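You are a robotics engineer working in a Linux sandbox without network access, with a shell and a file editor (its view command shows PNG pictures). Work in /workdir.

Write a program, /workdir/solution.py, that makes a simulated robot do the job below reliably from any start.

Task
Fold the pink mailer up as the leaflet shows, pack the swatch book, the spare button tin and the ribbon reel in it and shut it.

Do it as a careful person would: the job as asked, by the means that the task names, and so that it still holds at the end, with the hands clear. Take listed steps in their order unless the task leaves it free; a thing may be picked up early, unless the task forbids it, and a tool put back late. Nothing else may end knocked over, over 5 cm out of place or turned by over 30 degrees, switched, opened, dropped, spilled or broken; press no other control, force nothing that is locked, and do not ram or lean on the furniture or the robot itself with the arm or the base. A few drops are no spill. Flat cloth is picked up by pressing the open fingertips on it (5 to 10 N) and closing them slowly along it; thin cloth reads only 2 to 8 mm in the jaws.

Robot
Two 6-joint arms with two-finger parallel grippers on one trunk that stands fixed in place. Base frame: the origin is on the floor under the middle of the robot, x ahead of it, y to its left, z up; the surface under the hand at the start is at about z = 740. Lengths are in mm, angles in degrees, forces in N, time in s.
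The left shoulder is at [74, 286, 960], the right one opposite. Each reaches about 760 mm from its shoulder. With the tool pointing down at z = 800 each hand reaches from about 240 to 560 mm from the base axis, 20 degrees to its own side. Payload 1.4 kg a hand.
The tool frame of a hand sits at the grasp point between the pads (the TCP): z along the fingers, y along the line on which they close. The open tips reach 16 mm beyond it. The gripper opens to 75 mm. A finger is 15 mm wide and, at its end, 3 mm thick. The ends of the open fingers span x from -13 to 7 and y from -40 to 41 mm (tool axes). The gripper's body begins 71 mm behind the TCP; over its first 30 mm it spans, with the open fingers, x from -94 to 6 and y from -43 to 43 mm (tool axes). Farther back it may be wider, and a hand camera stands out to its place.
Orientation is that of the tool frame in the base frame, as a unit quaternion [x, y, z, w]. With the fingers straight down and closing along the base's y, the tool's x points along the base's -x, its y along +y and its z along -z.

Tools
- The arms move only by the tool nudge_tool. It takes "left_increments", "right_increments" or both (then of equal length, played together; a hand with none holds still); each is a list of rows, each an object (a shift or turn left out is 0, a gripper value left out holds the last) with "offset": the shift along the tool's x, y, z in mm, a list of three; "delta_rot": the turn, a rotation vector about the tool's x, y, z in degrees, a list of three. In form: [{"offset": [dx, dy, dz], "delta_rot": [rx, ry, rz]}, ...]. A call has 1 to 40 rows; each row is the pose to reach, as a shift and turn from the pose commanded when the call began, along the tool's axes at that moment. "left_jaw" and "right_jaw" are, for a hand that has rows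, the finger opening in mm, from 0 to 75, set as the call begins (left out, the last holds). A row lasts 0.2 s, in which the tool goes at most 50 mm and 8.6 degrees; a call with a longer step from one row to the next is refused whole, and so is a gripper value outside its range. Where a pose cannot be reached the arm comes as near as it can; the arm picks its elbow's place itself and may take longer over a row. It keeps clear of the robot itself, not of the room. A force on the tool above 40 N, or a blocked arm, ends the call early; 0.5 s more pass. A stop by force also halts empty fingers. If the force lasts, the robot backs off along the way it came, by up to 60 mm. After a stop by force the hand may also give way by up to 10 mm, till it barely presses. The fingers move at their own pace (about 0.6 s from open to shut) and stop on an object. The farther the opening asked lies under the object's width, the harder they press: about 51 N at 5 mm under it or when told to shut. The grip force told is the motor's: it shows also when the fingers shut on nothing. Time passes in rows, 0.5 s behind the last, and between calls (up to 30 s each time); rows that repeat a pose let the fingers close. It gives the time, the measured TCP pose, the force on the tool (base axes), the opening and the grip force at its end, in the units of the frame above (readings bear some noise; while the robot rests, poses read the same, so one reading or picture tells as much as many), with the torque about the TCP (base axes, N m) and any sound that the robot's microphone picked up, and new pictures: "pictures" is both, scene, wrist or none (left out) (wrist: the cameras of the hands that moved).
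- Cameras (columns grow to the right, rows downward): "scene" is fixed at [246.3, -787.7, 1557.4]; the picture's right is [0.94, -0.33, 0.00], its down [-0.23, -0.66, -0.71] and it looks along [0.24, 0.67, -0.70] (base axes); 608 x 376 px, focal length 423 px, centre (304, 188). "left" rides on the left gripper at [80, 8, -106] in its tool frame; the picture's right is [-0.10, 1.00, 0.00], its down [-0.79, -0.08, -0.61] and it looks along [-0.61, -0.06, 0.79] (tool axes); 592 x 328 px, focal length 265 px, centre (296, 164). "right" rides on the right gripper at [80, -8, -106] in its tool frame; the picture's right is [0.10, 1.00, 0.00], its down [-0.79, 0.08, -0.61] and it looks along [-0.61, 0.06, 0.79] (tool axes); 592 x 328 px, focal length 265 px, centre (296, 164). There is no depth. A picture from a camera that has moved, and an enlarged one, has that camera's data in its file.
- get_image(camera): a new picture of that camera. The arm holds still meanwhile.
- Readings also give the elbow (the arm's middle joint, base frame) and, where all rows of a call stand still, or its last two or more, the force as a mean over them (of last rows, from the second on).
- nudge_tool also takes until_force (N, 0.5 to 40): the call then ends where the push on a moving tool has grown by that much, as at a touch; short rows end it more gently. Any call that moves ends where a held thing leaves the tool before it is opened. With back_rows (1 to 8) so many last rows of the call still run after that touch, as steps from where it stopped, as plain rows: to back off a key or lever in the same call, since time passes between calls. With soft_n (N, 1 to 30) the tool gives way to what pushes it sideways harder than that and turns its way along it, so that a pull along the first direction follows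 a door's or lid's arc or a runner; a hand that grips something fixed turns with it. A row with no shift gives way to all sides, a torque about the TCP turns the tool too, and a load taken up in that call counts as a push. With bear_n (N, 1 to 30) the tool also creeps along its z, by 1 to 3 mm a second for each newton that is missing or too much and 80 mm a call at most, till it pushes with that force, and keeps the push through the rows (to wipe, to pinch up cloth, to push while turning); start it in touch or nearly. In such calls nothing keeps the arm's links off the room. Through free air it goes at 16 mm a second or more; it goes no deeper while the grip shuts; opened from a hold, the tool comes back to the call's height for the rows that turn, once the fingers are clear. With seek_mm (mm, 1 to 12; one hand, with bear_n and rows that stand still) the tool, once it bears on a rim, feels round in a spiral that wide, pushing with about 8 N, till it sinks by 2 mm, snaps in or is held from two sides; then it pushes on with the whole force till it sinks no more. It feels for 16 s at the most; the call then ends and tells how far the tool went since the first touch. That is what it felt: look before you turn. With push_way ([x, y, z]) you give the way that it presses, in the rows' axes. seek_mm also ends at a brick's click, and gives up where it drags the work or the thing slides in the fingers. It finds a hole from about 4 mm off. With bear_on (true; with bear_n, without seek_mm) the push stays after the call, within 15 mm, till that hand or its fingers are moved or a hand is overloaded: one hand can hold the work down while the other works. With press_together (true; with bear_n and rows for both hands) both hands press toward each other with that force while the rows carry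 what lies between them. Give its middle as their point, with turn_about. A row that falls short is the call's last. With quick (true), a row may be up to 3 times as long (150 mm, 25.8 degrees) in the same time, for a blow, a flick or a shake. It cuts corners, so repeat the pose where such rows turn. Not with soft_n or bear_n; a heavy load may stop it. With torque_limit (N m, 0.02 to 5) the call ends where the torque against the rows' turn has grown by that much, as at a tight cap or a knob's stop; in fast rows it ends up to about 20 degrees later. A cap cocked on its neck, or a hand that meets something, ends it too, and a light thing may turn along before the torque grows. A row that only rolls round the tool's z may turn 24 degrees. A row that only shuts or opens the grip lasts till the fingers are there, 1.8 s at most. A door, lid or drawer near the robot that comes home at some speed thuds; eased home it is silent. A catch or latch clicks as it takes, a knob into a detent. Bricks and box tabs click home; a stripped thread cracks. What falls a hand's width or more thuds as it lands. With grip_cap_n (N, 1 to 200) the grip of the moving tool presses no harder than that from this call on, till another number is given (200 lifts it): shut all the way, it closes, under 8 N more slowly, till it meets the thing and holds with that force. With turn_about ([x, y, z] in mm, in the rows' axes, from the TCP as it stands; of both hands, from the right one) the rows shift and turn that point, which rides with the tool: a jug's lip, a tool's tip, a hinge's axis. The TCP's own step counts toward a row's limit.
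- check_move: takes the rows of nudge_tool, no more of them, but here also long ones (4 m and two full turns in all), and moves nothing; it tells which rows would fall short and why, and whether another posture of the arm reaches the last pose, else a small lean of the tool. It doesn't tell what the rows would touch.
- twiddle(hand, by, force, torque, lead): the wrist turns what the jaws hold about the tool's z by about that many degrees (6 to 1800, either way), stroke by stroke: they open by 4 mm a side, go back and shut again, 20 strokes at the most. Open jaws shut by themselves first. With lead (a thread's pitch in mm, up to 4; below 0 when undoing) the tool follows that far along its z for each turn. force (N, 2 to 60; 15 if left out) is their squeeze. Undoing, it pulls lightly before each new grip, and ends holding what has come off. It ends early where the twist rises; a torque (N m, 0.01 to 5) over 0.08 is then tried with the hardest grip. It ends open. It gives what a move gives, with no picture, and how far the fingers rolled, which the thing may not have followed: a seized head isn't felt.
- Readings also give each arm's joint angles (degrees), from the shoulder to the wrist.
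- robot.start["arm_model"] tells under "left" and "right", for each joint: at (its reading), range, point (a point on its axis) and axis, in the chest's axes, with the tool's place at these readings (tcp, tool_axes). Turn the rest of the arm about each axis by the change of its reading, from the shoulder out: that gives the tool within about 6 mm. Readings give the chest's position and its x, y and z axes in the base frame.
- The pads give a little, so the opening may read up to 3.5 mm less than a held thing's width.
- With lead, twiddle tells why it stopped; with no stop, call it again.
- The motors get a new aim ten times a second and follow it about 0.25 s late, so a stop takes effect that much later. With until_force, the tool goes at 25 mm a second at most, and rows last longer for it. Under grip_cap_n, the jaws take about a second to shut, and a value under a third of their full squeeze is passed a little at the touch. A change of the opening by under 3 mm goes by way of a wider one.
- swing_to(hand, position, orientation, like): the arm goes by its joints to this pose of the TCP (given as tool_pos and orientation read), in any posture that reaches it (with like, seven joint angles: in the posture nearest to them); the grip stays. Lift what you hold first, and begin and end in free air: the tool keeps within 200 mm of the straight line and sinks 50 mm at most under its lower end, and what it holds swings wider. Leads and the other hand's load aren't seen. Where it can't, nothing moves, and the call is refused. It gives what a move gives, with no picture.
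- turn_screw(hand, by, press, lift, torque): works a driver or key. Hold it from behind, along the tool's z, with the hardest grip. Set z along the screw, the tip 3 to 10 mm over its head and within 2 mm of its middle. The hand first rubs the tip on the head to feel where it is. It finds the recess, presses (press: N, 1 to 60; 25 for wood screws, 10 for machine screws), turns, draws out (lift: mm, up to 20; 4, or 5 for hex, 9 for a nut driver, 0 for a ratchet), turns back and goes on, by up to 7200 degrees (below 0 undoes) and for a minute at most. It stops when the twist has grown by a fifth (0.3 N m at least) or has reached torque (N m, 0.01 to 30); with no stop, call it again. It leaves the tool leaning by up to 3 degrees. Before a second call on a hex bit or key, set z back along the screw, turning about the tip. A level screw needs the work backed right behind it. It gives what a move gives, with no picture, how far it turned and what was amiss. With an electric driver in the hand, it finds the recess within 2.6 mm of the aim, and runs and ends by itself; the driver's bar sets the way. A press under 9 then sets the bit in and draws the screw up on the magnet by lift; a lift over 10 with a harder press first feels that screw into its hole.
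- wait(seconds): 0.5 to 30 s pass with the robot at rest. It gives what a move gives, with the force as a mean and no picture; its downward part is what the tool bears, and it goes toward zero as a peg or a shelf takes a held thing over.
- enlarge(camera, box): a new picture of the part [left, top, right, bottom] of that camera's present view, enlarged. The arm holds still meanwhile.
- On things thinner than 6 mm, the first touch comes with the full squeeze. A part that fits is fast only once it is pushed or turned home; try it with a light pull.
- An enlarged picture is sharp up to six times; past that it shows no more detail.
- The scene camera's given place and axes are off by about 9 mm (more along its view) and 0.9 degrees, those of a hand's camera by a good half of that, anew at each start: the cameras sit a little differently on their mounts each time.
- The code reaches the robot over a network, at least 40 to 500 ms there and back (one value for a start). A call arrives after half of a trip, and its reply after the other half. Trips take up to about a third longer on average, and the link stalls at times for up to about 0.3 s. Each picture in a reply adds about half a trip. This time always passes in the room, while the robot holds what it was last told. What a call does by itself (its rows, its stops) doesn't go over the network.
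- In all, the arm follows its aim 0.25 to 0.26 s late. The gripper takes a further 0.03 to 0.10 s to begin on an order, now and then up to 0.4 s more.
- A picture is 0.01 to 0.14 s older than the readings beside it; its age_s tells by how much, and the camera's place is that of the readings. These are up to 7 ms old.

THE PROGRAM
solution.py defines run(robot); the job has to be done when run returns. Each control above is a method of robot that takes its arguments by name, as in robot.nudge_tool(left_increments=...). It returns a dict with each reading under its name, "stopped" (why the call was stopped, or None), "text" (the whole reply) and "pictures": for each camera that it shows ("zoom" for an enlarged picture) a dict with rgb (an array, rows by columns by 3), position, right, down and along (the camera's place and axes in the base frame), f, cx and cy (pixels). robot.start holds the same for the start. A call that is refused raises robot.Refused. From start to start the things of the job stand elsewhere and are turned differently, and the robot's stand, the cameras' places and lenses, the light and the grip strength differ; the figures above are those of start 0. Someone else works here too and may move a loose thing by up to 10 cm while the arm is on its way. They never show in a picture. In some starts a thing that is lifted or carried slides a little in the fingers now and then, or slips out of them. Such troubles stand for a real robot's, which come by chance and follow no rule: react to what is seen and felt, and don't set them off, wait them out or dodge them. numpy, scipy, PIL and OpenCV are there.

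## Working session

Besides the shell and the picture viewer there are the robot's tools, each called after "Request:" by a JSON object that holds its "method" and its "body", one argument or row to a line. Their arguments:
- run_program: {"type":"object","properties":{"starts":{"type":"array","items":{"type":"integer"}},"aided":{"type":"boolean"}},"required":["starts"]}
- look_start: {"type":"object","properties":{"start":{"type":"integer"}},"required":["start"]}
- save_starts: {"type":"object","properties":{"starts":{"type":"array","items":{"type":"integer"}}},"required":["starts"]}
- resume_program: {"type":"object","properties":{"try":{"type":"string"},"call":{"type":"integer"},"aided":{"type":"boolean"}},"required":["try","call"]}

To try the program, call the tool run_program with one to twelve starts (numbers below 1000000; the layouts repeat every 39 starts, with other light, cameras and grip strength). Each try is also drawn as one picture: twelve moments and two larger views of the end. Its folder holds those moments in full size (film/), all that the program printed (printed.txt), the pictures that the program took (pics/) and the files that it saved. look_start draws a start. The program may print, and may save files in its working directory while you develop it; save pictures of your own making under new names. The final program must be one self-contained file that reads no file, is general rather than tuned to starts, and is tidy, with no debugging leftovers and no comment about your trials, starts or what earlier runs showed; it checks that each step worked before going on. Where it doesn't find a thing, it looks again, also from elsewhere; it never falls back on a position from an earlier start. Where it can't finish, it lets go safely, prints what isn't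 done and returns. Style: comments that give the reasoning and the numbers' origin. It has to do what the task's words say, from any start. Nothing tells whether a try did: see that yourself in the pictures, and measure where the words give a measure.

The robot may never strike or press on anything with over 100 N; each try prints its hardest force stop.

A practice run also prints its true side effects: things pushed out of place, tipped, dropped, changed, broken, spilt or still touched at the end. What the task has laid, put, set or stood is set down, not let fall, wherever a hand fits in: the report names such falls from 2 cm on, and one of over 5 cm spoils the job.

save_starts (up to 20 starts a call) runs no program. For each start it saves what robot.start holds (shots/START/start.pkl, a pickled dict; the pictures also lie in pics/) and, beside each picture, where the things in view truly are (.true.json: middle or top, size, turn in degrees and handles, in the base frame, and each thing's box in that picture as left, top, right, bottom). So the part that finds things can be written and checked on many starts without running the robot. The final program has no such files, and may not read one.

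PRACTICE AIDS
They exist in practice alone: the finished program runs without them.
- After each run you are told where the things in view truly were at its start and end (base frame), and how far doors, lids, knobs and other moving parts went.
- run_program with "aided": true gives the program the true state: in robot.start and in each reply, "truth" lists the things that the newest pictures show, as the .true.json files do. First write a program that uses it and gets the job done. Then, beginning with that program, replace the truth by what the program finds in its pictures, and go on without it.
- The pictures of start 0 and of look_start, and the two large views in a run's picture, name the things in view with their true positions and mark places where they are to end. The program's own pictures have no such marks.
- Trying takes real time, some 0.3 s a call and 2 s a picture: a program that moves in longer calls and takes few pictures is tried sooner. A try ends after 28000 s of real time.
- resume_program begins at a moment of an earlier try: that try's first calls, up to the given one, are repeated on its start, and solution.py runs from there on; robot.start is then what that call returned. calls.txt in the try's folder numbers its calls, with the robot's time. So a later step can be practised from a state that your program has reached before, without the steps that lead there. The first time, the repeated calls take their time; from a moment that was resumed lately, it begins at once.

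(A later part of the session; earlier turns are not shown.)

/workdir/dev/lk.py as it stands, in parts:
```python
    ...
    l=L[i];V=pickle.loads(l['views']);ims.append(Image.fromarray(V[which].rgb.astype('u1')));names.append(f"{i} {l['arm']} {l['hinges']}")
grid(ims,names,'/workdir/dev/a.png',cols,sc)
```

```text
truly, parts that move: pink mailer left front ear turns from 90 (shut) to 0 (open) degrees: -0 at the start, -40.7 to 172 on the way, 89.5 at the end; pink mailer left outer wall turns from 90 (shut) to 0 (open) degrees: -0 at the start, -0.2 to 90.3 on the way, 89.7 at the end; pink mailer front wall turns from 90 (shut) to 0 (open) degrees: -0 at the start, -0 to 150.7 on the way, 89.3 at the end; pink mailer left wall top turns from 90 (shut) to 0 (open) degrees: 0 at the start, -0.1 to 99.3 on the way, 80.5 at the end; pink mailer right front ear turns from 90 (shut) to 0 (open) degrees: -0 at the start, -40.7 to 171.2 on the way, 89.5 at the end; pink mailer right inner wall turns from 90 (shut) to 0 (open) degrees: 0 at the start, 0 to 109.9 on the way, 96.3 at the end; pink mailer right wall top turns from 90 (shut) to 0 (open) degrees: 0 at the start, -0.1 to 99.3 on the way, 83.1 at the end; pink mailer left inner wall turns from 90 (shut) to 0 (open) degrees: 0 at the start, 0 to 110.7 on the way, 98.8 at the end
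The mailer is folded, packed and shut.

start 130: the program ran to its end; ended at 1209 s after 528 calls; force stops 0; side effects: none; picture: runs/079_start130/film.png
truly, at the start (base frame, mm): pink mailer middle [397.0, -66.0, 741.0], turned -79.0 degrees; swatch book middle [392.0, 347.0, 748.0], turned 140.0 degrees; pink mailer inside top [401.0, -66.0, 743.0], turned -79.0 degrees; spare button tin middle [330.0, -305.0, 748.0], turned -123.0 degrees; ribbon reel middle [568.0, -297.0, 748.0], turned -144.0 degrees; pink mailer left wall top middle [364.0, 100.0, 741.0], turned to 0.0 degrees (shut 90.0, open 0.0); pink mailer left inner wall middle [357.0, 139.0, 741.0], turned to 0.0 degrees (shut 90.0, open 0.0); pink mailer left outer wall middle [372.0, 61.0, 741.0], turned to -0.0 degrees (shut 90.0, open 0.0); pink mailer left front ear middle [285.0, 29.0, 741.0], turned to -0.0 degrees (shut 90.0, open 0.0); pink mailer right front ear middle [329.0, -197.0, 741.0], turned to -0.0 degrees (shut 90.0, open 0.0); pink mailer left back ear middle [465.0, 64.0, 741.0], turned to 0.0 degrees (shut 90.0, open 0.0); pink mailer right wall top middle [430.0, -233.0, 741.0], turned to 0.0 degrees (shut 90.0, open 0.0); pink mailer right outer wall middle [422.0, -194.0, 741.0], turned to -0.0 degrees (shut 90.0, open 0.0); pink mailer right inner wall middle [437.0, -272.0, 741.0], turned to 0.0 degrees (shut 90.0, open 0.0); pink mailer front wall middle [306.0, -84.0, 741.0], turned to -0.0 degrees (shut 90.0, open 0.0); pink mailer back wall middle [488.0, -49.0, 741.0], turned to -0.0 degrees (shut 90.0, open 0.0)
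truly, at the end (base frame, mm): pink mailer middle [357.0, -40.0, 741.0], turned -50.0 degrees; pink mailer right front ear middle [391.0, -130.0, 777.0], turned to 89.5 degrees (shut 90.0, open 0.0); pink mailer right wall top middle [415.0, -109.0, 815.0], turned to 80.6 degrees (shut 90.0, open 0.0); pink mailer right outer wall middle [417.0, -112.0, 778.0], turned to 89.7 degrees (shut 90.0, open 0.0); pink mailer right inner wall middle [413.0, -106.0, 780.0], turned to 98.8 degrees (shut 90.0, open 0.0); pink mailer right lid wing middle [411.0, -101.0, 785.0], turned to 92.0 degrees (shut 90.0, open 0.0); pink mailer front wall middle [314.0, -77.0, 778.0], turned to 89.3 degrees (shut 90.0, open 0.0); pink mailer tuck flap middle [316.0, -75.0, 777.0], turned to 88.3 degrees (shut 90.0, open 0.0); pink mailer lid middle [357.0, -40.0, 812.0], turned to 91.4 degrees (shut 90.0, open 0.0); pink mailer left wall top middle [299.0, 29.0, 815.0], turned to 83.8 degrees (shut 90.0, open 0.0); pink mailer left outer wall middle [297.0, 31.0, 778.0], turned to 89.7 degrees (shut 90.0, open 0.0); pink mailer left lid wing middle [307.0, 23.0, 785.0], turned to 91.9 degrees (shut 90.0, open 0.0); pink mailer left inner wall middle [302.0, 26.0, 779.0], turned to 95.6 degrees (shut 90.0, open 0.0); pink mailer back wall middle [400.0, -4.0, 778.0], turned to 91.0 degrees (shut 90.0, open 0.0)
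truly, parts that move: pink mailer left wall top turns from 90 (shut) to 0 (open) degrees: 0 at the start, -0.1 to 99.4 on the way, 83.8 at the end; pink mailer left inner wall turns from 90 (shut) to 0 (open) degrees: 0 at the start, -0.1 to 103.9 on the way, 95.6 at the end; pink mailer left outer wall turns from 90 (shut) to 0 (open) degrees: -0 at the start, -0.3 to 90.3 on the way, 89.7 at the end; pink mailer left front ear turns from 90 (shut) to 0 (open) degrees: -0 at the start, -31.8 to 171.9 on the way, 89.5 at the end; pink mailer right front ear turns from 90 (shut) to 0 (open) degrees: -0 at the start, -31.8 to 171 on the way, 89.5 at the end; pink mailer left back ear turns from 90 (shut) to 0 (open) degrees: 0 at the start, -44.5 to 172 on the way, 89.5 at the end; pink mailer right wall top turns from 90 (shut) to 0 (open) degrees: 0 at the start, -0.1 to 99.4 on the way, 80.6 at the end; pink mailer right outer wall turns from 90 (shut) to 0 (open) degrees: -0 at the start, -0.2 to 90.3 on the way, 89.7 at the end
The mailer is folded, packed and shut.

start 132: the program ran to its end; ended at 1070 s after 495 calls; force stops 0; side effects: none; picture: runs/079_start132/film.png
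truly, at the start (base frame, mm): pink mailer middle [359.0, 21.0, 741.0], turned -78.0 degrees; swatch book middle [436.0, 341.0, 748.0], turned -110.0 degrees; pink mailer inside top [363.0, 22.0, 743.0], turned -78.0 degrees; spare button tin middle [519.0, -206.0, 748.0], turned 67.0 degrees; ribbon reel middle [386.0, -317.0, 748.0], turned 162.0 degrees; pink mailer left outer wall middle [333.0, 148.0, 741.0], turned to -0.0 degrees (shut 90.0, open 0.0); pink mailer left wall top middle [325.0, 187.0, 741.0], turned to 0.0 degrees (shut 90.0, open 0.0); pink mailer right inner wall middle [402.0, -184.0, 741.0], turned to 0.0 degrees (shut 90.0, open 0.0); pink mailer left front ear middle [246.0, 115.0, 741.0], turned to -0.0 degrees (shut 90.0, open 0.0); pink mailer right wall top middle [394.0, -146.0, 741.0], turned to 0.0 degrees (shut 90.0, open 0.0); pink mailer left inner wall middle [317.0, 225.0, 741.0], turned to 0.0 degrees (shut 90.0, open 0.0); pink mailer right front ear middle [293.0, -111.0, 741.0], turned to -0.0 degrees (shut 90.0, open 0.0); pink mailer left back ear middle [426.0, 152.0, 741.0], turned to 0.0 degrees (shut 90.0, open 0.0); pink mailer right outer wall middle [386.0, -107.0, 741.0], turned to -0.0 degrees (shut 90.0, open 0.0); pink mailer front wall middle [268.0, 2.0, 741.0], turned to -0.0 degrees (shut 90.0, open 0.0); pink mailer back wall middle [450.0, 40.0, 741.0], turned to -0.0 degrees (shut 90.0, open 0.0)
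truly, at the end (base frame, mm): pink mailer middle [361.0, -36.0, 741.0], turned -51.0 degrees; pink mailer right wall top middle [417.0, -106.0, 815.0], turned to 81.3 degrees (shut 90.0, open 0.0); pink mailer right outer wall middle [419.0, -109.0, 778.0], turned to 89.7 degrees (shut 90.0, open 0.0); pink mailer right inner wall middle [414.0, -103.0, 780.0], turned to 98.1 degrees (shut 90.0, open 0.0); pink mailer right lid wing middle [413.0, -98.0, 785.0], turned to 91.6 degrees (shut 90.0, open 0.0); pink mailer front wall middle [316.0, -71.0, 778.0], turned to 89.3 degrees (shut 90.0, open 0.0); pink mailer tuck flap middle [318.0, -69.0, 777.0], turned to 88.3 degrees (shut 90.0, open 0.0); pink mailer lid middle [361.0, -36.0, 812.0], turned to 91.4 degrees (shut 90.0, open 0.0); pink mailer left wall top middle [304.0, 35.0, 815.0], turned to 82.4 degrees (shut 90.0, open 0.0); leaflet middle [720.0, -337.0, 873.0], turned -85.0 degrees; pink mailer left outer wall middle [302.0, 37.0, 778.0], turned to 89.7 degrees (shut 90.0, open 0.0); pink mailer left lid wing middle [311.0, 29.0, 785.0], turned to 91.4 degrees (shut 90.0, open 0.0); pink mailer left inner wall middle [307.0, 32.0, 779.0], turned to 97.0 degrees (shut 90.0, open 0.0); pink mailer back wall middle [404.0, -1.0, 778.0], turned to 91.0 degrees (shut 90.0, open 0.0)
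truly, parts that move: pink mailer left outer wall turns from 90 (shut) to 0 (open) degrees: -0 at the start, -0.2 to 90.3 on the way, 89.7 at the end; pink mailer left wall top turns from 90 (shut) to 0 (open) degrees: 0 at the start, -0.1 to 99.3 on the way, 82.4 at the end; pink mailer right inner wall turns from 90 (shut) to 0 (open) degrees: 0 at the start, 0 to 109.5 on the way, 98.1 at the end; pink mailer left front ear turns from 90 (shut) to 0 (open) degrees: -0 at the start, -33.2 to 169.7 on the way, 89.5 at the end; pink mailer right wall top turns from 90 (shut) to 0 (open) degrees: 0 at the start, -0.1 to 99.3 on the way, 81.3 at the end; pink mailer left inner wall turns from 90 (shut) to 0 (open) degrees: 0 at the start, 0 to 109.1 on the way, 97 at the end; pink mailer right front ear turns from 90 (shut) to 0 (open) degrees: -0 at the start, -33.2 to 172 on the way, 89.5 at the end; pink mailer left back ear turns from 90 (shut) to 0 (open) degrees: 0 at the start, -35.8 to 172 on the way, 89.5 at the end
The mailer is folded, packed and shut.

start 135: the program ran to its end; ended at 1121 s after 481 calls; force stops 0; side effects: none; picture: runs/079_start135/film.png
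truly, at the start (base frame, mm): pink mailer middle [332.0, -60.0, 741.0], turned -53.0 degrees; swatch book middle [290.0, 272.0, 748.0], turned -103.0 degrees; pink mailer inside top [335.0, -57.0, 743.0], turned -53.0 degrees; spare button tin middle [240.0, -338.0, 748.0], turned -17.0 degrees; ribbon reel middle [409.0, -421.0, 748.0], turned 44.0 degrees; pink mailer left outer wall middle [254.0, 45.0, 741.0], turned to -0.0 degrees (shut 90.0, open 0.0); pink mailer left wall top middle [231.0, 77.0, 741.0], turned to 0.0 degrees (shut 90.0, open 0.0); pink mailer left front ear middle [190.0, -22.0, 741.0], turned to -0.0 degrees (shut 90.0, open 0.0); pink mailer left back ear middle [337.0, 88.0, 741.0], turned to 0.0 degrees (shut 90.0, open 0.0); pink mailer front wall middle [258.0, -115.0, 741.0], turned to 0.0 degrees (shut 90.0, open 0.0); pink mailer left inner wall middle [207.0, 108.0, 741.0], turned to 0.0 degrees (shut 90.0, open 0.0); pink mailer back wall middle [407.0, -4.0, 741.0], turned to -0.0 degrees (shut 90.0, open 0.0); pink mailer right front ear middle [327.0, -207.0, 741.0], turned to -0.0 degrees (shut 90.0, open 0.0); pink mailer left lid wing middle [414.0, 138.0, 741.0], turned to 0.0 degrees (shut 90.0, open 0.0); pink mailer right outer wall middle [410.0, -164.0, 741.0], turned to -0.0 degrees (shut 90.0, open 0.0); pink mailer lid middle [480.0, 51.0, 741.0], turned to -0.0 degrees (shut 90.0, open 0.0)
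truly, at the end (base frame, mm): pink mailer right front ear middle [390.0, -129.0, 777.0], turned to 89.5 degrees (shut 90.0, open 0.0); pink mailer right wall top middle [414.0, -109.0, 815.0], turned to 83.1 degrees (shut 90.0, open 0.0); pink mailer right outer wall middle [416.0, -111.0, 778.0], turned to 89.7 degrees (shut 90.0, open 0.0); pink mailer right inner wall middle [412.0, -106.0, 779.0], turned to 96.3 degrees (shut 90.0, open 0.0); pink mailer right lid wing middle [410.0, -100.0, 785.0], turned to 92.2 degrees (shut 90.0, open 0.0); pink mailer front wall middle [313.0, -76.0, 778.0], turned to 89.3 degrees (shut 90.0, open 0.0); pink mailer tuck flap middle [315.0, -74.0, 777.0], turned to 88.3 degrees (shut 90.0, open 0.0); pink mailer lid middle [357.0, -39.0, 812.0], turned to 91.4 degrees (shut 90.0, open 0.0); pink mailer left wall top middle [299.0, 30.0, 815.0], turned to 80.7 degrees (shut 90.0, open 0.0); pink mailer left outer wall middle [296.0, 32.0, 778.0], turned to 89.7 degrees (shut 90.0, open 0.0); pink mailer left inner wall middle [301.0, 27.0, 780.0], turned to 98.7 degrees (shut 90.0, open 0.0); pink mailer left lid wing middle [306.0, 24.0, 785.0], turned to 91.5 degrees (shut 90.0, open 0.0); leaflet middle [735.0, -359.0, 873.0], turned -91.0 degrees; pink mailer back wall middle [399.0, -4.0, 778.0], turned to 91.0 degrees (shut 90.0, open 0.0)
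truly, parts that move: pink mailer left outer wall turns from 90 (shut) to 0 (open) degrees: -0 at the start, -0 to 90.3 on the way, 89.7 at the end; pink mailer left wall top turns from 90 (shut) to 0 (open) degrees: 0 at the start, 0 to 99.3 on the way, 80.7 at the end; pink mailer left front ear turns from 90 (shut) to 0 (open) degrees: -0 at the start, -39.8 to 171.2 on the way, 89.5 at the end; pink mailer left back ear turns from 90 (shut) to 0 (open) degrees: 0 at the start, -54.6 to 172 on the way, 89.5 at the end; pink mailer front wall turns from 90 (shut) to 0 (open) degrees: 0 at the start, 0 to 150.7 on the way, 89.3 at the end; pink mailer left inner wall turns from 90 (shut) to 0 (open) degrees: 0 at the start, 0 to 111 on the way, 98.7 at the end; pink mailer back wall turns from 90 (shut) to 0 (open) degrees: -0 at the start, -0 to 154.2 on the way, 91 at the end; pink mailer right front ear turns from 90 (shut) to 0 (open) degrees: -0 at the start, -39.8 to 172 on the way, 89.5 at the end
The mailer is folded, packed and shut.

start 137: the program ran to its end; ended at 1030 s after 494 calls; force stops 0; side effects: none; picture: runs/079_start137/film.png
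truly, at the start (base frame, mm): pink mailer middle [320.0, 1.0, 741.0], turned -88.0 degrees; swatch book middle [516.0, 305.0, 748.0], turned 72.0 degrees; pink mailer inside top [324.0, 1.0, 743.0], turned -88.0 degrees; spare button tin middle [236.0, -213.0, 748.0], turned -39.0 degrees; ribbon reel middle [472.0, -276.0, 748.0], turned -47.0 degrees; pink mailer left outer wall middle [315.0, 131.0, 741.0], turned to -0.0 degrees (shut 90.0, open 0.0); pink mailer left wall top middle [313.0, 170.0, 741.0], turned to 0.0 degrees (shut 90.0, open 0.0); pink mailer left front ear middle [224.0, 112.0, 741.0], turned to -0.0 degrees (shut 90.0, open 0.0); pink mailer left back ear middle [407.0, 120.0, 741.0], turned to 0.0 degrees (shut 90.0, open 0.0); pink mailer left inner wall middle [312.0, 210.0, 741.0], turned to 0.0 degrees (shut 90.0, open 0.0); pink mailer front wall middle [228.0, -3.0, 741.0], turned to 0.0 degrees (shut 90.0, open 0.0); pink mailer back wall middle [414.0, 5.0, 741.0], turned to -0.0 degrees (shut 90.0, open 0.0); pink mailer right wall top middle [328.0, -169.0, 741.0], turned to 0.0 degrees (shut 90.0, open 0.0); pink mailer right inner wall middle [329.0, -208.0, 741.0], turned to 0.0 degrees (shut 90.0, open 0.0); pink mailer right outer wall middle [326.0, -129.0, 741.0], turned to -0.0 degrees (shut 90.0, open 0.0); pink mailer right front ear middle [234.0, -118.0, 741.0], turned to -0.0 degrees (shut 90.0, open 0.0)
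truly, at the end (base frame, mm): pink mailer right wall top middle [410.0, -109.0, 815.0], turned to 82.2 degrees (shut 90.0, open 0.0); pink mailer right outer wall middle [412.0, -112.0, 778.0], turned to 89.7 degrees (shut 90.0, open 0.0); pink mailer right inner wall middle [407.0, -106.0, 779.0], turned to 97.1 degrees (shut 90.0, open 0.0); pink mailer right lid wing middle [406.0, -101.0, 785.0], turned to 91.3 degrees (shut 90.0, open 0.0); pink mailer front wall middle [308.0, -76.0, 778.0], turned to 89.3 degrees (shut 90.0, open 0.0); pink mailer tuck flap middle [311.0, -74.0, 777.0], turned to 88.3 degrees (shut 90.0, open 0.0); leaflet middle [693.0, -320.0, 873.0], turned -83.0 degrees; pink mailer lid middle [352.0, -40.0, 812.0], turned to 91.4 degrees (shut 90.0, open 0.0); pink mailer left wall top middle [295.0, 29.0, 815.0], turned to 81.3 degrees (shut 90.0, open 0.0); pink mailer left outer wall middle [292.0, 32.0, 778.0], turned to 89.7 degrees (shut 90.0, open 0.0); pink mailer left lid wing middle [302.0, 24.0, 785.0], turned to 91.2 degrees (shut 90.0, open 0.0); pink mailer left inner wall middle [297.0, 27.0, 780.0], turned to 98.1 degrees (shut 90.0, open 0.0); pink mailer back wall middle [395.0, -4.0, 778.0], turned to 91.0 degrees (shut 90.0, open 0.0)
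truly, parts that move: pink mailer left outer wall turns from 90 (shut) to 0 (open) degrees: -0 at the start, -0 to 90.3 on the way, 89.7 at the end; pink mailer left wall top turns from 90 (shut) to 0 (open) degrees: 0 at the start, 0 to 97.9 on the way, 81.3 at the end; pink mailer left front ear turns from 90 (shut) to 0 (open) degrees: -0 at the start, -29.8 to 172 on the way, 89.5 at the end; pink mailer left back ear turns from 90 (shut) to 0 (open) degrees: 0 at the start, -32.8 to 172 on the way, 89.5 at the end; pink mailer left inner wall turns from 90 (shut) to 0 (open) degrees: 0 at the start, 0 to 110.1 on the way, 98.1 at the end; pink mailer front wall turns from 90 (shut) to 0 (open) degrees: 0 at the start, 0 to 148 on the way, 89.3 at the end; pink mailer back wall turns from 90 (shut) to 0 (open) degrees: -0 at the start, -0 to 150.3 on the way, 91 at the end; pink mailer right wall top turns from 90 (shut) to 0 (open) degrees: 0 at the start, 0 to 97.4 on the way, 82.2 at the end
The mailer is folded, packed and shut.

start 142: the program ran to its end; ended at 1119 s after 532 calls; force stops 0; side effects: none; picture: runs/079_start142/film.png
truly, at the start (base frame, mm): pink mailer middle [449.0, 128.0, 741.0], turned 166.0 degrees; swatch book middle [321.0, 336.0, 748.0], turned 129.0 degrees; pink mailer inside top [448.0, 124.0, 743.0], turned 166.0 degrees; spare button tin middle [258.0, -246.0, 748.0], turned 20.0 degrees; ribbon reel middle [243.0, -145.0, 748.0], turned -75.0 degrees; pink mailer tuck flap middle [382.0, -136.0, 741.0], turned to -0.0 degrees (shut 90.0, open 0.0); pink mailer right lid wing middle [298.0, -24.0, 741.0], turned to 0.0 degrees (shut 90.0, open 0.0); pink mailer right front ear middle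 [359.0, 245.0, 741.0], turned to -0.0 degrees (shut 90.0, open 0.0); pink mailer lid middle [404.0, -51.0, 741.0], turned to -0.0 degrees (shut 90.0, open 0.0); pink mailer right outer wall middle [322.0, 160.0, 741.0], turned to -0.0 degrees (shut 90.0, open 0.0); pink mailer right wall top middle [284.0, 170.0, 741.0], turned to 0.0 degrees (shut 90.0, open 0.0); pink mailer right inner wall middle [246.0, 179.0, 741.0], turned to 0.0 degrees (shut 90.0, open 0.0); pink mailer right back ear middle [315.0, 67.0, 741.0], turned to 0.0 degrees (shut 90.0, open 0.0); pink mailer front wall middle [471.0, 218.0, 741.0], turned to 0.0 degrees (shut 90.0, open 0.0); pink mailer back wall middle [426.0, 38.0, 741.0], turned to -0.0 degrees (shut 90.0, open 0.0); pink mailer left lid wing middle [510.0, -77.0, 741.0], turned to 0.0 degrees (shut 90.0, open 0.0)
truly, at the end (base frame, mm): pink mailer right wall top middle [413.0, -107.0, 815.0], turned to 83.5 degrees (shut 90.0, open 0.0); pink mailer right outer wall middle [415.0, -110.0, 778.0], turned to 89.7 degrees (shut 90.0, open 0.0); pink mailer right inner wall middle [410.0, -104.0, 779.0], turned to 95.9 degrees (shut 90.0, open 0.0); pink mailer right lid wing middle [409.0, -99.0, 785.0], turned to 91.5 degrees (shut 90.0, open 0.0); pink mailer front wall middle [312.0, -73.0, 778.0], turned to 89.3 degrees (shut 90.0, open 0.0); pink mailer tuck flap middle [314.0, -71.0, 777.0], turned to 88.3 degrees (shut 90.0, open 0.0); leaflet middle [699.0, -340.0, 873.0], turned -97.0 degrees; pink mailer lid middle [356.0, -37.0, 812.0], turned to 91.4 degrees (shut 90.0, open 0.0); pink mailer left wall top middle [299.0, 33.0, 815.0], turned to 81.7 degrees (shut 90.0, open 0.0); pink mailer left outer wall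 middle [297.0, 35.0, 778.0], turned to 89.7 degrees (shut 90.0, open 0.0); pink mailer left lid wing middle [306.0, 27.0, 785.0], turned to 91.3 degrees (shut 90.0, open 0.0); pink mailer left inner wall middle [301.0, 30.0, 780.0], turned to 97.7 degrees (shut 90.0, open 0.0); pink mailer back wall middle [399.0, -2.0, 778.0], turned to 91.0 degrees (shut 90.0, open 0.0)
truly, parts that move: pink mailer tuck flap turns from 90 (shut) to 0 (open) degrees: -0 at the start, -0 to 119.4 on the way, 88.3 at the end; pink mailer right lid wing turns from 90 (shut) to 0 (open) degrees: 0 at the start, 0 to 171.9 on the way, 91.5 at the end; pink mailer right front ear turns from 90 (shut) to 0 (open) degrees: -0 at the start, -35.9 to 171.6 on the way, 89.5 at the end; pink mailer lid turns from 90 (shut) to 0 (open) degrees: -0 at the start, -5.7 to 91.4 on the way, 91.4 at the end; pink mailer right outer wall turns from 90 (shut) to 0 (open) degrees: -0 at the start, -0.3 to 90.3 on the way, 89.7 at the end; pink mailer right wall top turns from 90 (shut) to 0 (open) degrees: 0 at the start, 0 to 99.2 on the way, 83.5 at the end; pink mailer right inner wall turns from 90 (shut) to 0 (open) degrees: 0 at the start, 0 to 100.1 on the way, 95.9 at the end; pink mailer right back ear turns from 90 (shut) to 0 (open) degrees: 0 at the start, -40.2 to 172 on the way, 89.5 at the end
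The mailer is folded, packed and shut.

start 143: the program ran to its end; ended at 1049 s after 475 calls; force stops 0; side effects: none; picture: runs/079_start143/film.png
truly, at the start (base frame, mm): pink mailer middle [421.0, 25.0, 741.0], turned -100.0 degrees; swatch book middle [326.0, 299.0, 748.0], turned -29.0 degrees; pink mailer inside top [425.0, 24.0, 743.0], turned -100.0 degrees; spare button tin middle [329.0, -436.0, 748.0], turned 43.0 degrees; ribbon reel middle [519.0, -372.0, 748.0], turned -119.0 degrees; pink mailer right inner wall middle [384.0, -181.0, 741.0], turned to 0.0 degrees (shut 90.0, open 0.0); pink mailer right wall top middle [391.0, -142.0, 741.0], turned to 0.0 degrees (shut 90.0, open 0.0); pink mailer right outer wall middle [398.0, -103.0, 741.0], turned to -0.0 degrees (shut 90.0, open 0.0); pink mailer right front ear middle [310.0, -72.0, 741.0], turned to -0.0 degrees (shut 90.0, open 0.0); pink mailer right back ear middle [490.0, -105.0, 741.0], turned to 0.0 degrees (shut 90.0, open 0.0); pink mailer front wall middle [329.0, 41.0, 741.0], turned to 0.0 degrees (shut 90.0, open 0.0); pink mailer left front ear middle [351.0, 154.0, 741.0], turned to -0.0 degrees (shut 90.0, open 0.0); pink mailer right lid wing middle [582.0, -115.0, 741.0], turned to 0.0 degrees (shut 90.0, open 0.0); pink mailer left outer wall middle [443.0, 153.0, 741.0], turned to -0.0 degrees (shut 90.0, open 0.0); pink mailer back wall middle [512.0, 8.0, 741.0], turned to -0.0 degrees (shut 90.0, open 0.0); pink mailer left wall top middle [450.0, 192.0, 741.0], turned to 0.0 degrees (shut 90.0, open 0.0)
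truly, at the end (base frame, mm): pink mailer middle [358.0, -34.0, 741.0], turned -51.0 degrees; pink mailer right front ear middle [391.0, -124.0, 777.0], turned to 89.5 degrees (shut 90.0, open 0.0); pink mailer right wall top middle [415.0, -104.0, 815.0], turned to 80.8 degrees (shut 90.0, open 0.0); pink mailer right outer wall middle [417.0, -106.0, 778.0], turned to 89.7 degrees (shut 90.0, open 0.0); pink mailer right inner wall middle [413.0, -101.0, 780.0], turned to 98.6 degrees (shut 90.0, open 0.0); pink mailer right lid wing middle [411.0, -95.0, 785.0], turned to 91.6 degrees (shut 90.0, open 0.0); pink mailer front wall middle [314.0, -70.0, 778.0], turned to 89.3 degrees (shut 90.0, open 0.0); pink mailer tuck flap middle [316.0, -68.0, 777.0], turned to 88.3 degrees (shut 90.0, open 0.0); pink mailer lid middle [358.0, -34.0, 812.0], turned to 91.4 degrees (shut 90.0, open 0.0); pink mailer left wall top middle [301.0, 36.0, 815.0], turned to 81.1 degrees (shut 90.0, open 0.0); pink mailer left outer wall middle [299.0, 38.0, 778.0], turned to 89.7 degrees (shut 90.0, open 0.0); pink mailer left inner wall middle [303.0, 33.0, 780.0], turned to 98.2 degrees (shut 90.0, open 0.0); pink mailer left lid wing middle [308.0, 30.0, 785.0], turned to 91.9 degrees (shut 90.0, open 0.0); pink mailer back wall middle [401.0, 2.0, 778.0], turned to 91.0 degrees (shut 90.0, open 0.0)
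truly, parts that move: pink mailer right inner wall turns from 90 (shut) to 0 (open) degrees: 0 at the start, 0 to 100.1 on the way, 98.6 at the end; pink mailer right wall top turns from 90 (shut) to 0 (open) degrees: 0 at the start, 0 to 99.2 on the way, 80.8 at the end; pink mailer right outer wall turns from 90 (shut) to 0 (open) degrees: -0 at the start, -0.3 to 90.3 on the way, 89.7 at the end; pink mailer right front ear turns from 90 (shut) to 0 (open) degrees: -0 at the start, -33 to 171.1 on the way, 89.5 at the end; pink mailer right back ear turns from 90 (shut) to 0 (open) degrees: 0 at the start, -42 to 172 on the way, 89.5 at the end; pink mailer front wall turns from 90 (shut) to 0 (open) degrees: 0 at the start, 0 to 148.8 on the way, 89.3 at the end; pink mailer left front ear turns from 90 (shut) to 0 (open) degrees: -0 at the start, -33 to 170.5 on the way, 89.5 at the end; pink mailer right lid wing turns from 90 (shut) to 0 (open) degrees: 0 at the start, 0 to 172 on the way, 91.6 at the end
The mailer is folded, packed and shut.

start 146: the program ran to its end; ended at 1158 s after 533 calls; force stops 0; side effects: none; picture: runs/079_start146/film.png
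truly, at the start (base frame, mm): pink mailer middle [305.0, -90.0, 741.0], turned -99.0 degrees; swatch book middle [300.0, 247.0, 748.0], turned -90.0 degrees; pink mailer inside top [309.0, -91.0, 743.0], turned -99.0 degrees; spare button tin middle [368.0, -366.0, 748.0], turned 92.0 degrees; ribbon reel middle [525.0, -336.0, 748.0], turned -66.0 degrees; pink mailer right inner wall middle [272.0, -297.0, 741.0], turned to 0.0 degrees (shut 90.0, open 0.0); pink mailer right wall top middle [278.0, -258.0, 741.0], turned to 0.0 degrees (shut 90.0, open 0.0); pink mailer left front ear middle [232.0, 38.0, 741.0], turned to -0.0 degrees (shut 90.0, open 0.0); pink mailer left outer wall middle [325.0, 38.0, 741.0], turned to -0.0 degrees (shut 90.0, open 0.0); pink mailer left wall top middle [331.0, 77.0, 741.0], turned to 0.0 degrees (shut 90.0, open 0.0); pink mailer right outer wall middle [284.0, -219.0, 741.0], turned to -0.0 degrees (shut 90.0, open 0.0); pink mailer left inner wall middle [337.0, 116.0, 741.0], turned to 0.0 degrees (shut 90.0, open 0.0); pink mailer right front ear middle [196.0, -190.0, 741.0], turned to -0.0 degrees (shut 90.0, open 0.0); pink mailer right back ear middle [377.0, -218.0, 741.0], turned to 0.0 degrees (shut 90.0, open 0.0); pink mailer front wall middle [213.0, -76.0, 741.0], turned to -0.0 degrees (shut 90.0, open 0.0); pink mailer left back ear middle [413.0, 9.0, 741.0], turned to 0.0 degrees (shut 90.0, open 0.0)
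truly, at the end (base frame, mm): pink mailer middle [363.0, -42.0, 741.0], turned -51.0 degrees; pink mailer right wall top middle [420.0, -112.0, 815.0], turned to 80.4 degrees (shut 90.0, open 0.0); pink mailer right outer wall middle [422.0, -114.0, 778.0], turned to 89.7 degrees (shut 90.0, open 0.0); pink mailer right inner wall middle [417.0, -109.0, 780.0], turned to 99.0 degrees (shut 90.0, open 0.0); pink mailer right lid wing middle [416.0, -104.0, 785.0], turned to 91.4 degrees (shut 90.0, open 0.0); pink mailer front wall middle [319.0, -78.0, 778.0], turned to 89.3 degrees (shut 90.0, open 0.0); pink mailer tuck flap middle [321.0, -76.0, 777.0], turned to 88.3 degrees (shut 90.0, open 0.0); pink mailer lid middle [363.0, -42.0, 812.0], turned to 91.4 degrees (shut 90.0, open 0.0); pink mailer left wall top middle [306.0, 28.0, 815.0], turned to 81.8 degrees (shut 90.0, open 0.0); leaflet middle [727.0, -334.0, 873.0], turned -90.0 degrees; pink mailer left outer wall middle [303.0, 30.0, 778.0], turned to 89.7 degrees (shut 90.0, open 0.0); pink mailer left lid wing middle [313.0, 22.0, 785.0], turned to 91.8 degrees (shut 90.0, open 0.0); pink mailer left inner wall middle [308.0, 25.0, 780.0], turned to 97.5 degrees (shut 90.0, open 0.0); pink mailer back wall middle [406.0, -7.0, 778.0], turned to 91.0 degrees (shut 90.0, open 0.0)
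truly, parts that move: pink mailer right inner wall turns from 90 (shut) to 0 (open) degrees: 0 at the start, -0.1 to 109.8 on the way, 99 at the end; pink mailer right wall top turns from 90 (shut) to 0 (open) degrees: 0 at the start, -0.1 to 99.2 on the way, 80.4 at the end; pink mailer left front ear turns from 90 (shut) to 0 (open) degrees: -0 at the start, -28 to 169.9 on the way, 89.5 at the end; pink mailer left outer wall turns from 90 (shut) to 0 (open) degrees: -0 at the start, -0.2 to 90.3 on the way, 89.7 at the end; pink mailer left wall top turns from 90 (shut) to 0 (open) degrees: 0 at the start, 0 to 99.1 on the way, 81.8 at the end; pink mailer right outer wall turns from 90 (shut) to 0 (open) degrees: -0 at the start, -0.3 to 90.3 on the way, 89.7 at the end; pink mailer left inner wall turns from 90 (shut) to 0 (open) degrees: 0 at the start, 0 to 109.6 on the way, 97.5 at the end; pink mailer right front ear turns from 90 (shut) to 0 (open) degrees: -0 at the start, -28 to 171.9 on the way, 89.5 at the end
The mailer is folded, packed and shut.

start 150: the program ran to its end; ended at 1089 s after 494 calls; force stops 0; side effects: none; picture: runs/079_start150/film.png
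truly, at the start (base frame, mm): pink mailer middle [383.0, 31.0, 741.0], turned -82.0 degrees; swatch book middle [352.0, 351.0, 748.0], turned -55.0 degrees; pink mailer inside top [387.0, 31.0, 743.0], turned -82.0 degrees; spare button tin middle [433.0, -304.0, 748.0], turned 30.0 degrees; ribbon reel middle [561.0, -203.0, 748.0], turned 109.0 degrees; pink mailer left outer wall middle [365.0, 159.0, 741.0], turned to -0.0 degrees (shut 90.0, open 0.0); pink mailer left wall top middle [360.0, 199.0, 741.0], turned to 0.0 degrees (shut 90.0, open 0.0); pink mailer left inner wall middle [355.0, 238.0, 741.0], turned to 0.0 degrees (shut 90.0, open 0.0); pink mailer left front ear middle [277.0, 132.0, 741.0], turned to -0.0 degrees (shut 90.0, open 0.0); pink mailer left back ear middle [458.0, 157.0, 741.0], turned to 0.0 degrees (shut 90.0, open 0.0); pink mailer right front ear middle [307.0, -96.0, 741.0], turned to -0.0 degrees (shut 90.0, open 0.0); pink mailer right outer wall middle [400.0, -98.0, 741.0], turned to -0.0 degrees (shut 90.0, open 0.0); pink mailer right wall top middle [405.0, -138.0, 741.0], turned to 0.0 degrees (shut 90.0, open 0.0); pink mailer front wall middle [291.0, 18.0, 741.0], turned to -0.0 degrees (shut 90.0, open 0.0); pink mailer back wall middle [475.0, 43.0, 741.0], turned to -0.0 degrees (shut 90.0, open 0.0); pink mailer right inner wall middle [411.0, -177.0, 741.0], turned to 0.0 degrees (shut 90.0, open 0.0)
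truly, at the end (base frame, mm): pink mailer right front ear middle [402.0, -122.0, 777.0], turned to 89.5 degrees (shut 90.0, open 0.0); pink mailer right wall top middle [427.0, -102.0, 815.0], turned to 82.8 degrees (shut 90.0, open 0.0); pink mailer right outer wall middle [429.0, -105.0, 778.0], turned to 89.7 degrees (shut 90.0, open 0.0); pink mailer right inner wall middle [424.0, -99.0, 779.0], turned to 96.6 degrees (shut 90.0, open 0.0); pink mailer right lid wing middle [422.0, -94.0, 785.0], turned to 91.8 degrees (shut 90.0, open 0.0); pink mailer front wall middle [326.0, -68.0, 778.0], turned to 89.3 degrees (shut 90.0, open 0.0); pink mailer tuck flap middle [328.0, -66.0, 777.0], turned to 88.3 degrees (shut 90.0, open 0.0); pink mailer lid middle [370.0, -32.0, 812.0], turned to 91.4 degrees (shut 90.0, open 0.0); pink mailer left wall top middle [313.0, 38.0, 815.0], turned to 81.6 degrees (shut 90.0, open 0.0); pink mailer left outer wall middle [311.0, 40.0, 778.0], turned to 89.7 degrees (shut 90.0, open 0.0); pink mailer left lid wing middle [320.0, 32.0, 785.0], turned to 91.5 degrees (shut 90.0, open 0.0); pink mailer left inner wall middle [315.0, 35.0, 780.0], turned to 97.7 degrees (shut 90.0, open 0.0); pink mailer back wall middle [413.0, 3.0, 778.0], turned to 91.0 degrees (shut 90.0, open 0.0); leaflet middle [770.0, -304.0, 873.0], turned -89.0 degrees
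truly, parts that move: pink mailer left outer wall turns from 90 (shut) to 0 (open) degrees: -0 at the start, -0.3 to 90.3 on the way, 89.7 at the end; pink mailer left wall top turns from 90 (shut) to 0 (open) degrees: 0 at the start, -0.1 to 98.9 on the way, 81.6 at the end; pink mailer left inner wall turns from 90 (shut) to 0 (open) degrees: 0 at the start, 0 to 109.8 on the way, 97.7 at the end; pink mailer left front ear turns from 90 (shut) to 0 (open) degrees: -0 at the start, -32.4 to 172 on the way, 89.5 at the end; pink mailer left back ear turns from 90 (shut) to 0 (open) degrees: 0 at the start, -32.9 to 172 on the way, 89.5 at the end; pink mailer right front ear turns from 90 (shut) to 0 (open) degrees: -0 at the start, -32.4 to 171.8 on the way, 89.5 at the end; pink mailer right outer wall turns from 90 (shut) to 0 (open) degrees: -0 at the start, -0 to 90.3 on the way, 89.7 at the end; pink mailer right wall top turns from 90 (shut) to 0 (open) degrees: 0 at the start, -0.1 to 98.5 on the way, 82.8 at the end
The mailer is folded, packed and shut.

start 153: the program ran to its end; ended at 1037 s after 487 calls; force stops 0; side effects: none; picture: runs/079_start153/film.png
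truly, at the start (base frame, mm): pink mailer middle [411.0, 67.0, 741.0], turned -89.0 degrees; swatch book middle [556.0, 295.0, 748.0], turned -53.0 degrees; pink mailer inside top [415.0, 67.0, 743.0], turned -89.0 degrees; spare button tin middle [301.0, -125.0, 748.0], turned -85.0 degrees; ribbon reel middle [342.0, -296.0, 748.0], turned -170.0 degrees; pink mailer left front ear middle [317.0, 181.0, 741.0], turned to -0.0 degrees (shut 90.0, open 0.0); pink mailer front wall middle [318.0, 65.0, 741.0], turned to -0.0 degrees (shut 90.0, open 0.0); pink mailer right front ear middle [321.0, -50.0, 741.0], turned to -0.0 degrees (shut 90.0, open 0.0); pink mailer right inner wall middle [414.0, -142.0, 741.0], turned to 0.0 degrees (shut 90.0, open 0.0); pink mailer right wall top middle [414.0, -103.0, 741.0], turned to 0.0 degrees (shut 90.0, open 0.0); pink mailer left outer wall middle [408.0, 197.0, 741.0], turned to -0.0 degrees (shut 90.0, open 0.0); pink mailer right outer wall middle [413.0, -63.0, 741.0], turned to -0.0 degrees (shut 90.0, open 0.0); pink mailer left wall top middle [407.0, 237.0, 741.0], turned to 0.0 degrees (shut 90.0, open 0.0); pink mailer left inner wall middle [407.0, 276.0, 741.0], turned to 0.0 degrees (shut 90.0, open 0.0); pink mailer left back ear middle [500.0, 184.0, 741.0], turned to 0.0 degrees (shut 90.0, open 0.0); pink mailer back wall middle [504.0, 69.0, 741.0], turned to -0.0 degrees (shut 90.0, open 0.0)
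truly, at the end (base frame, mm): pink mailer middle [365.0, -39.0, 741.0], turned -51.0 degrees; pink mailer right wall top middle [423.0, -108.0, 815.0], turned to 82.1 degrees (shut 90.0, open 0.0); pink mailer right outer wall middle [425.0, -111.0, 778.0], turned to 89.7 degrees (shut 90.0, open 0.0); pink mailer right inner wall middle [420.0, -106.0, 779.0], turned to 97.2 degrees (shut 90.0, open 0.0); pink mailer right lid wing middle [418.0, -100.0, 785.0], turned to 91.3 degrees (shut 90.0, open 0.0); pink mailer front wall middle [321.0, -75.0, 778.0], turned to 89.3 degrees (shut 90.0, open 0.0); pink mailer tuck flap middle [324.0, -73.0, 777.0], turned to 88.3 degrees (shut 90.0, open 0.0); pink mailer lid middle [366.0, -38.0, 812.0], turned to 91.4 degrees (shut 90.0, open 0.0); pink mailer left wall top middle [308.0, 31.0, 815.0], turned to 81.6 degrees (shut 90.0, open 0.0); pink mailer left outer wall middle [306.0, 34.0, 778.0], turned to 89.7 degrees (shut 90.0, open 0.0); pink mailer left inner wall middle [311.0, 28.0, 780.0], turned to 97.8 degrees (shut 90.0, open 0.0); pink mailer left lid wing middle [316.0, 25.0, 785.0], turned to 92.1 degrees (shut 90.0, open 0.0); pink mailer back wall middle [409.0, -3.0, 778.0], turned to 91.0 degrees (shut 90.0, open 0.0)
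truly, parts that move: pink mailer left front ear turns from 90 (shut) to 0 (open) degrees: -0 at the start, -29.6 to 172 on the way, 89.5 at the end; pink mailer front wall turns from 90 (shut) to 0 (open) degrees: -0 at the start, -0 to 148 on the way, 89.3 at the end; pink mailer right front ear turns from 90 (shut) to 0 (open) degrees: -0 at the start, -29.6 to 172 on the way, 89.5 at the end; pink mailer right inner wall turns from 90 (shut) to 0 (open) degrees: 0 at the start, 0 to 108.5 on the way, 97.2 at the end; pink mailer right wall top turns from 90 (shut) to 0 (open) degrees: 0 at the start, 0 to 99.1 on the way, 82.1 at the end; pink mailer left outer wall turns from 90 (shut) to 0 (open) degrees: -0 at the start, -0.3 to 90.3 on the way, 89.7 at the end; pink mailer right outer wall turns from 90 (shut) to 0 (open) degrees: -0 at the start, -0.4 to 90.3 on the way, 89.7 at the end; pink mailer left wall top turns from 90 (shut) to 0 (open) degrees: 0 at the start, 0 to 99.1 on the way, 81.6 at the end
The mailer is folded, packed and shut.
```

```bash
cd /workdir; ls runs/079_start122 runs/079_start122/film; ls runs/079_start122/pics | tail -30 | tr '\n' ' '; tail -5 runs/079_start122/calls.txt | cut -c1-200; df -h /workdir | tail -1
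```

```text
runs/079_start122:
calls.txt
film
film.png
pics
printed.txt
solution.py

runs/079_start122/film:
00_0s.png
01_35s.png
02_70s.png
03_142s.png
04_209s.png
05_297s.png
06_417s.png
07_578s.png
08_759s.png
09_936s.png
10_1096s.png
11_1254s.png
492_zoom.json 492_zoom.png 503_left.json 503_left.png 504_zoom.json 504_zoom.png 510_left.json 510_left.png 511_zoom.json 511_zoom.png 515_left.json 515_left.png 516_zoom.json 516_zoom.png 526_left.json 526_left.png 527_zoom.json 527_zoom.png 532_left.json 532_left.png 533_zoom.json 533_zoom.png 548_left.json 548_left.png 549_zoom.json 549_zoom.png 562_left.json 562_left.png 563_zoom.json 563_zoom.png 502 1246.3 s nudge_tool
503 1249.3 s nudge_tool
504 1249.6 s get_image
505 1250.2 s enlarge
506 1253.7 s nudge_tool
/dev/vda        252G  9.9G   72G  13% /
```

View /workdir/runs/079_start122/film.png

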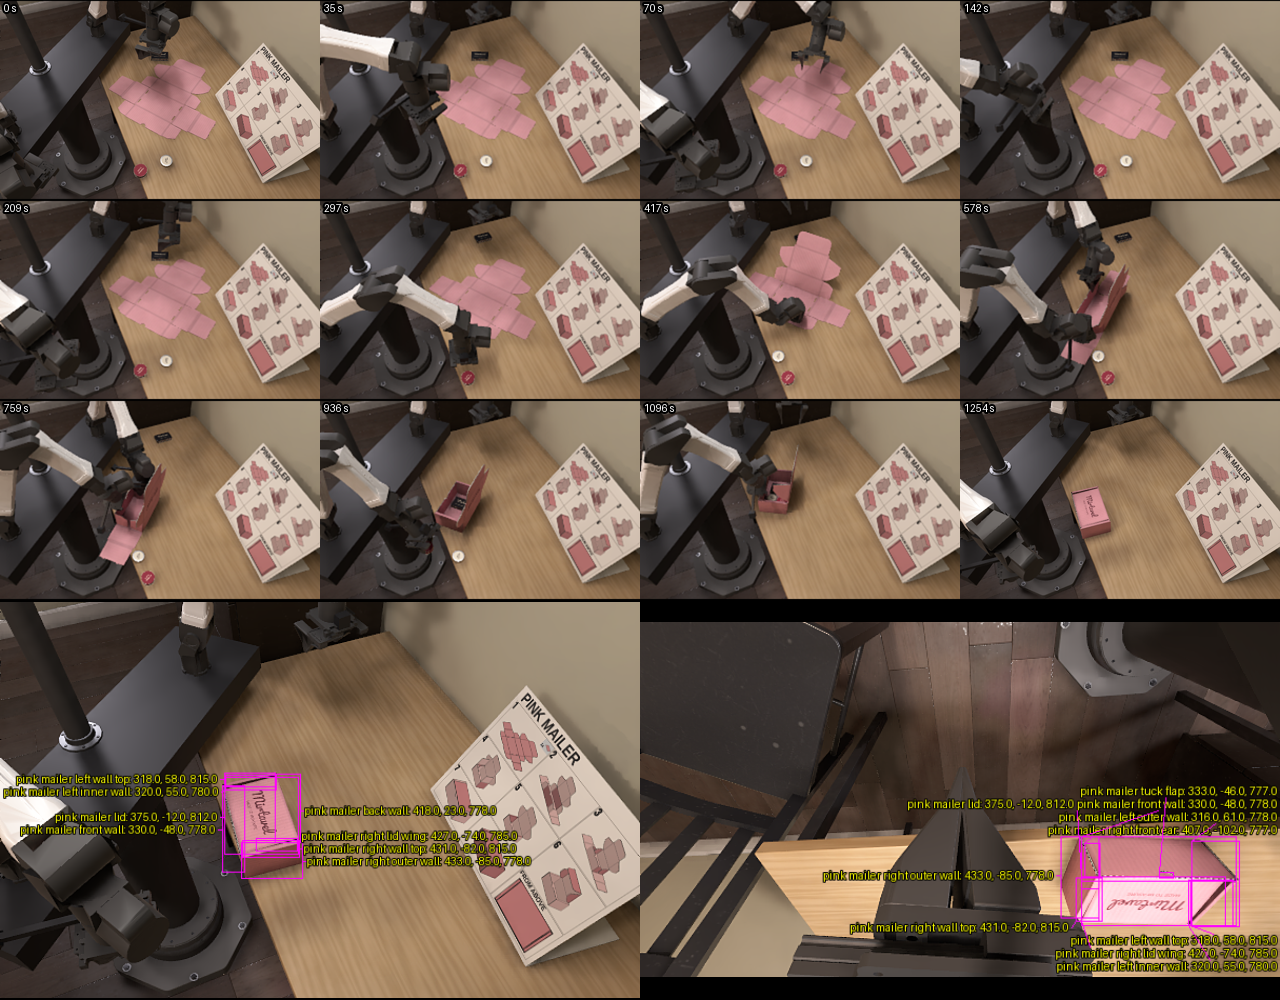

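```bash
cd /workdir; cat > dev/mont.py <<'EOF'
# mont.py run k,k,.. cols scale : k-th last zoom picture of each start
import sys,glob,cv2,numpy as np
run,ks,cols,sc=sys.argv[1],[int(k) for k in sys.argv[2].split(',')],int(sys.argv[3]),float(sys.argv[4]);ims=[]
for d in sorted(glob.glob(f'/workdir/runs/{run}*')):
    z=sorted(glob.glob(d+'/pics/*_zoom.png'))
    for k in ks:
        f=z[-k] if k>0 else sorted(glob.glob(d+'/film/*.png'))[k-1]
        im=cv2.resize(cv2.imread(f),(int(592*sc),int(328*sc)),interpolation=cv2.INTER_AREA);cv2.putText(im,d.split('start')[-1]+' '+f.split('/')[-1][:-4],(3,12),0,.4,(0,255,255));ims.append(im)
ims+=[ims[0]*0]*(-len(ims)%cols)
cv2.imwrite('/workdir/dev/a.png',np.vstack([np.hstack(ims[i:i+cols]) for i in range(0,len(ims),cols)]))
EOF
python3 dev/mont.py 079_start128 1,2,3,4,5,6,7,8,9 3 0.6
```

```text
(no output)
```

View /workdir/dev/a.png

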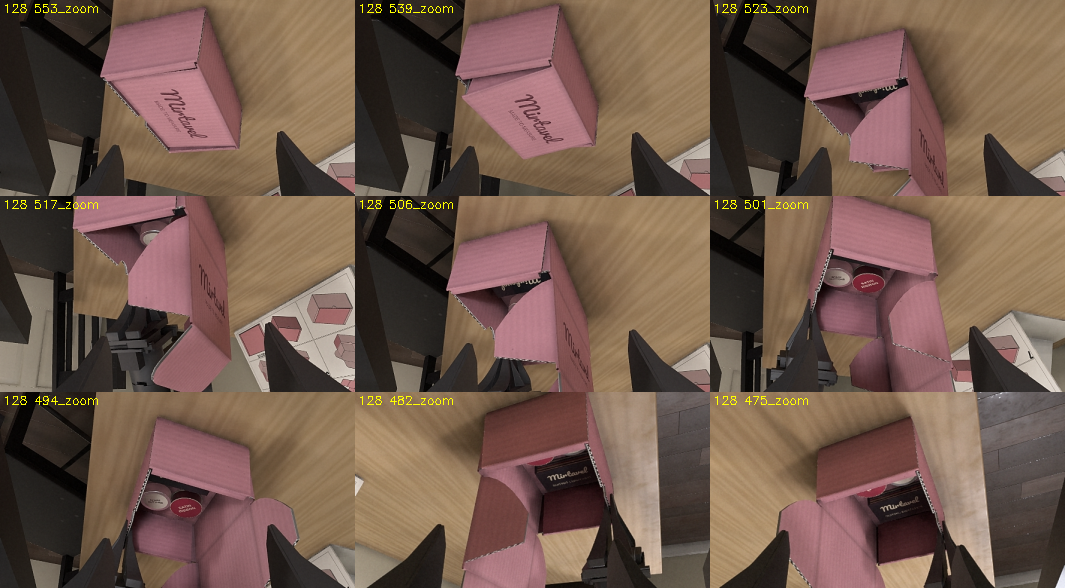

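```bash
cd /workdir; python3 dev/mont.py 079_ 9,7,1 6 0.45
```

```text
(no output)
```

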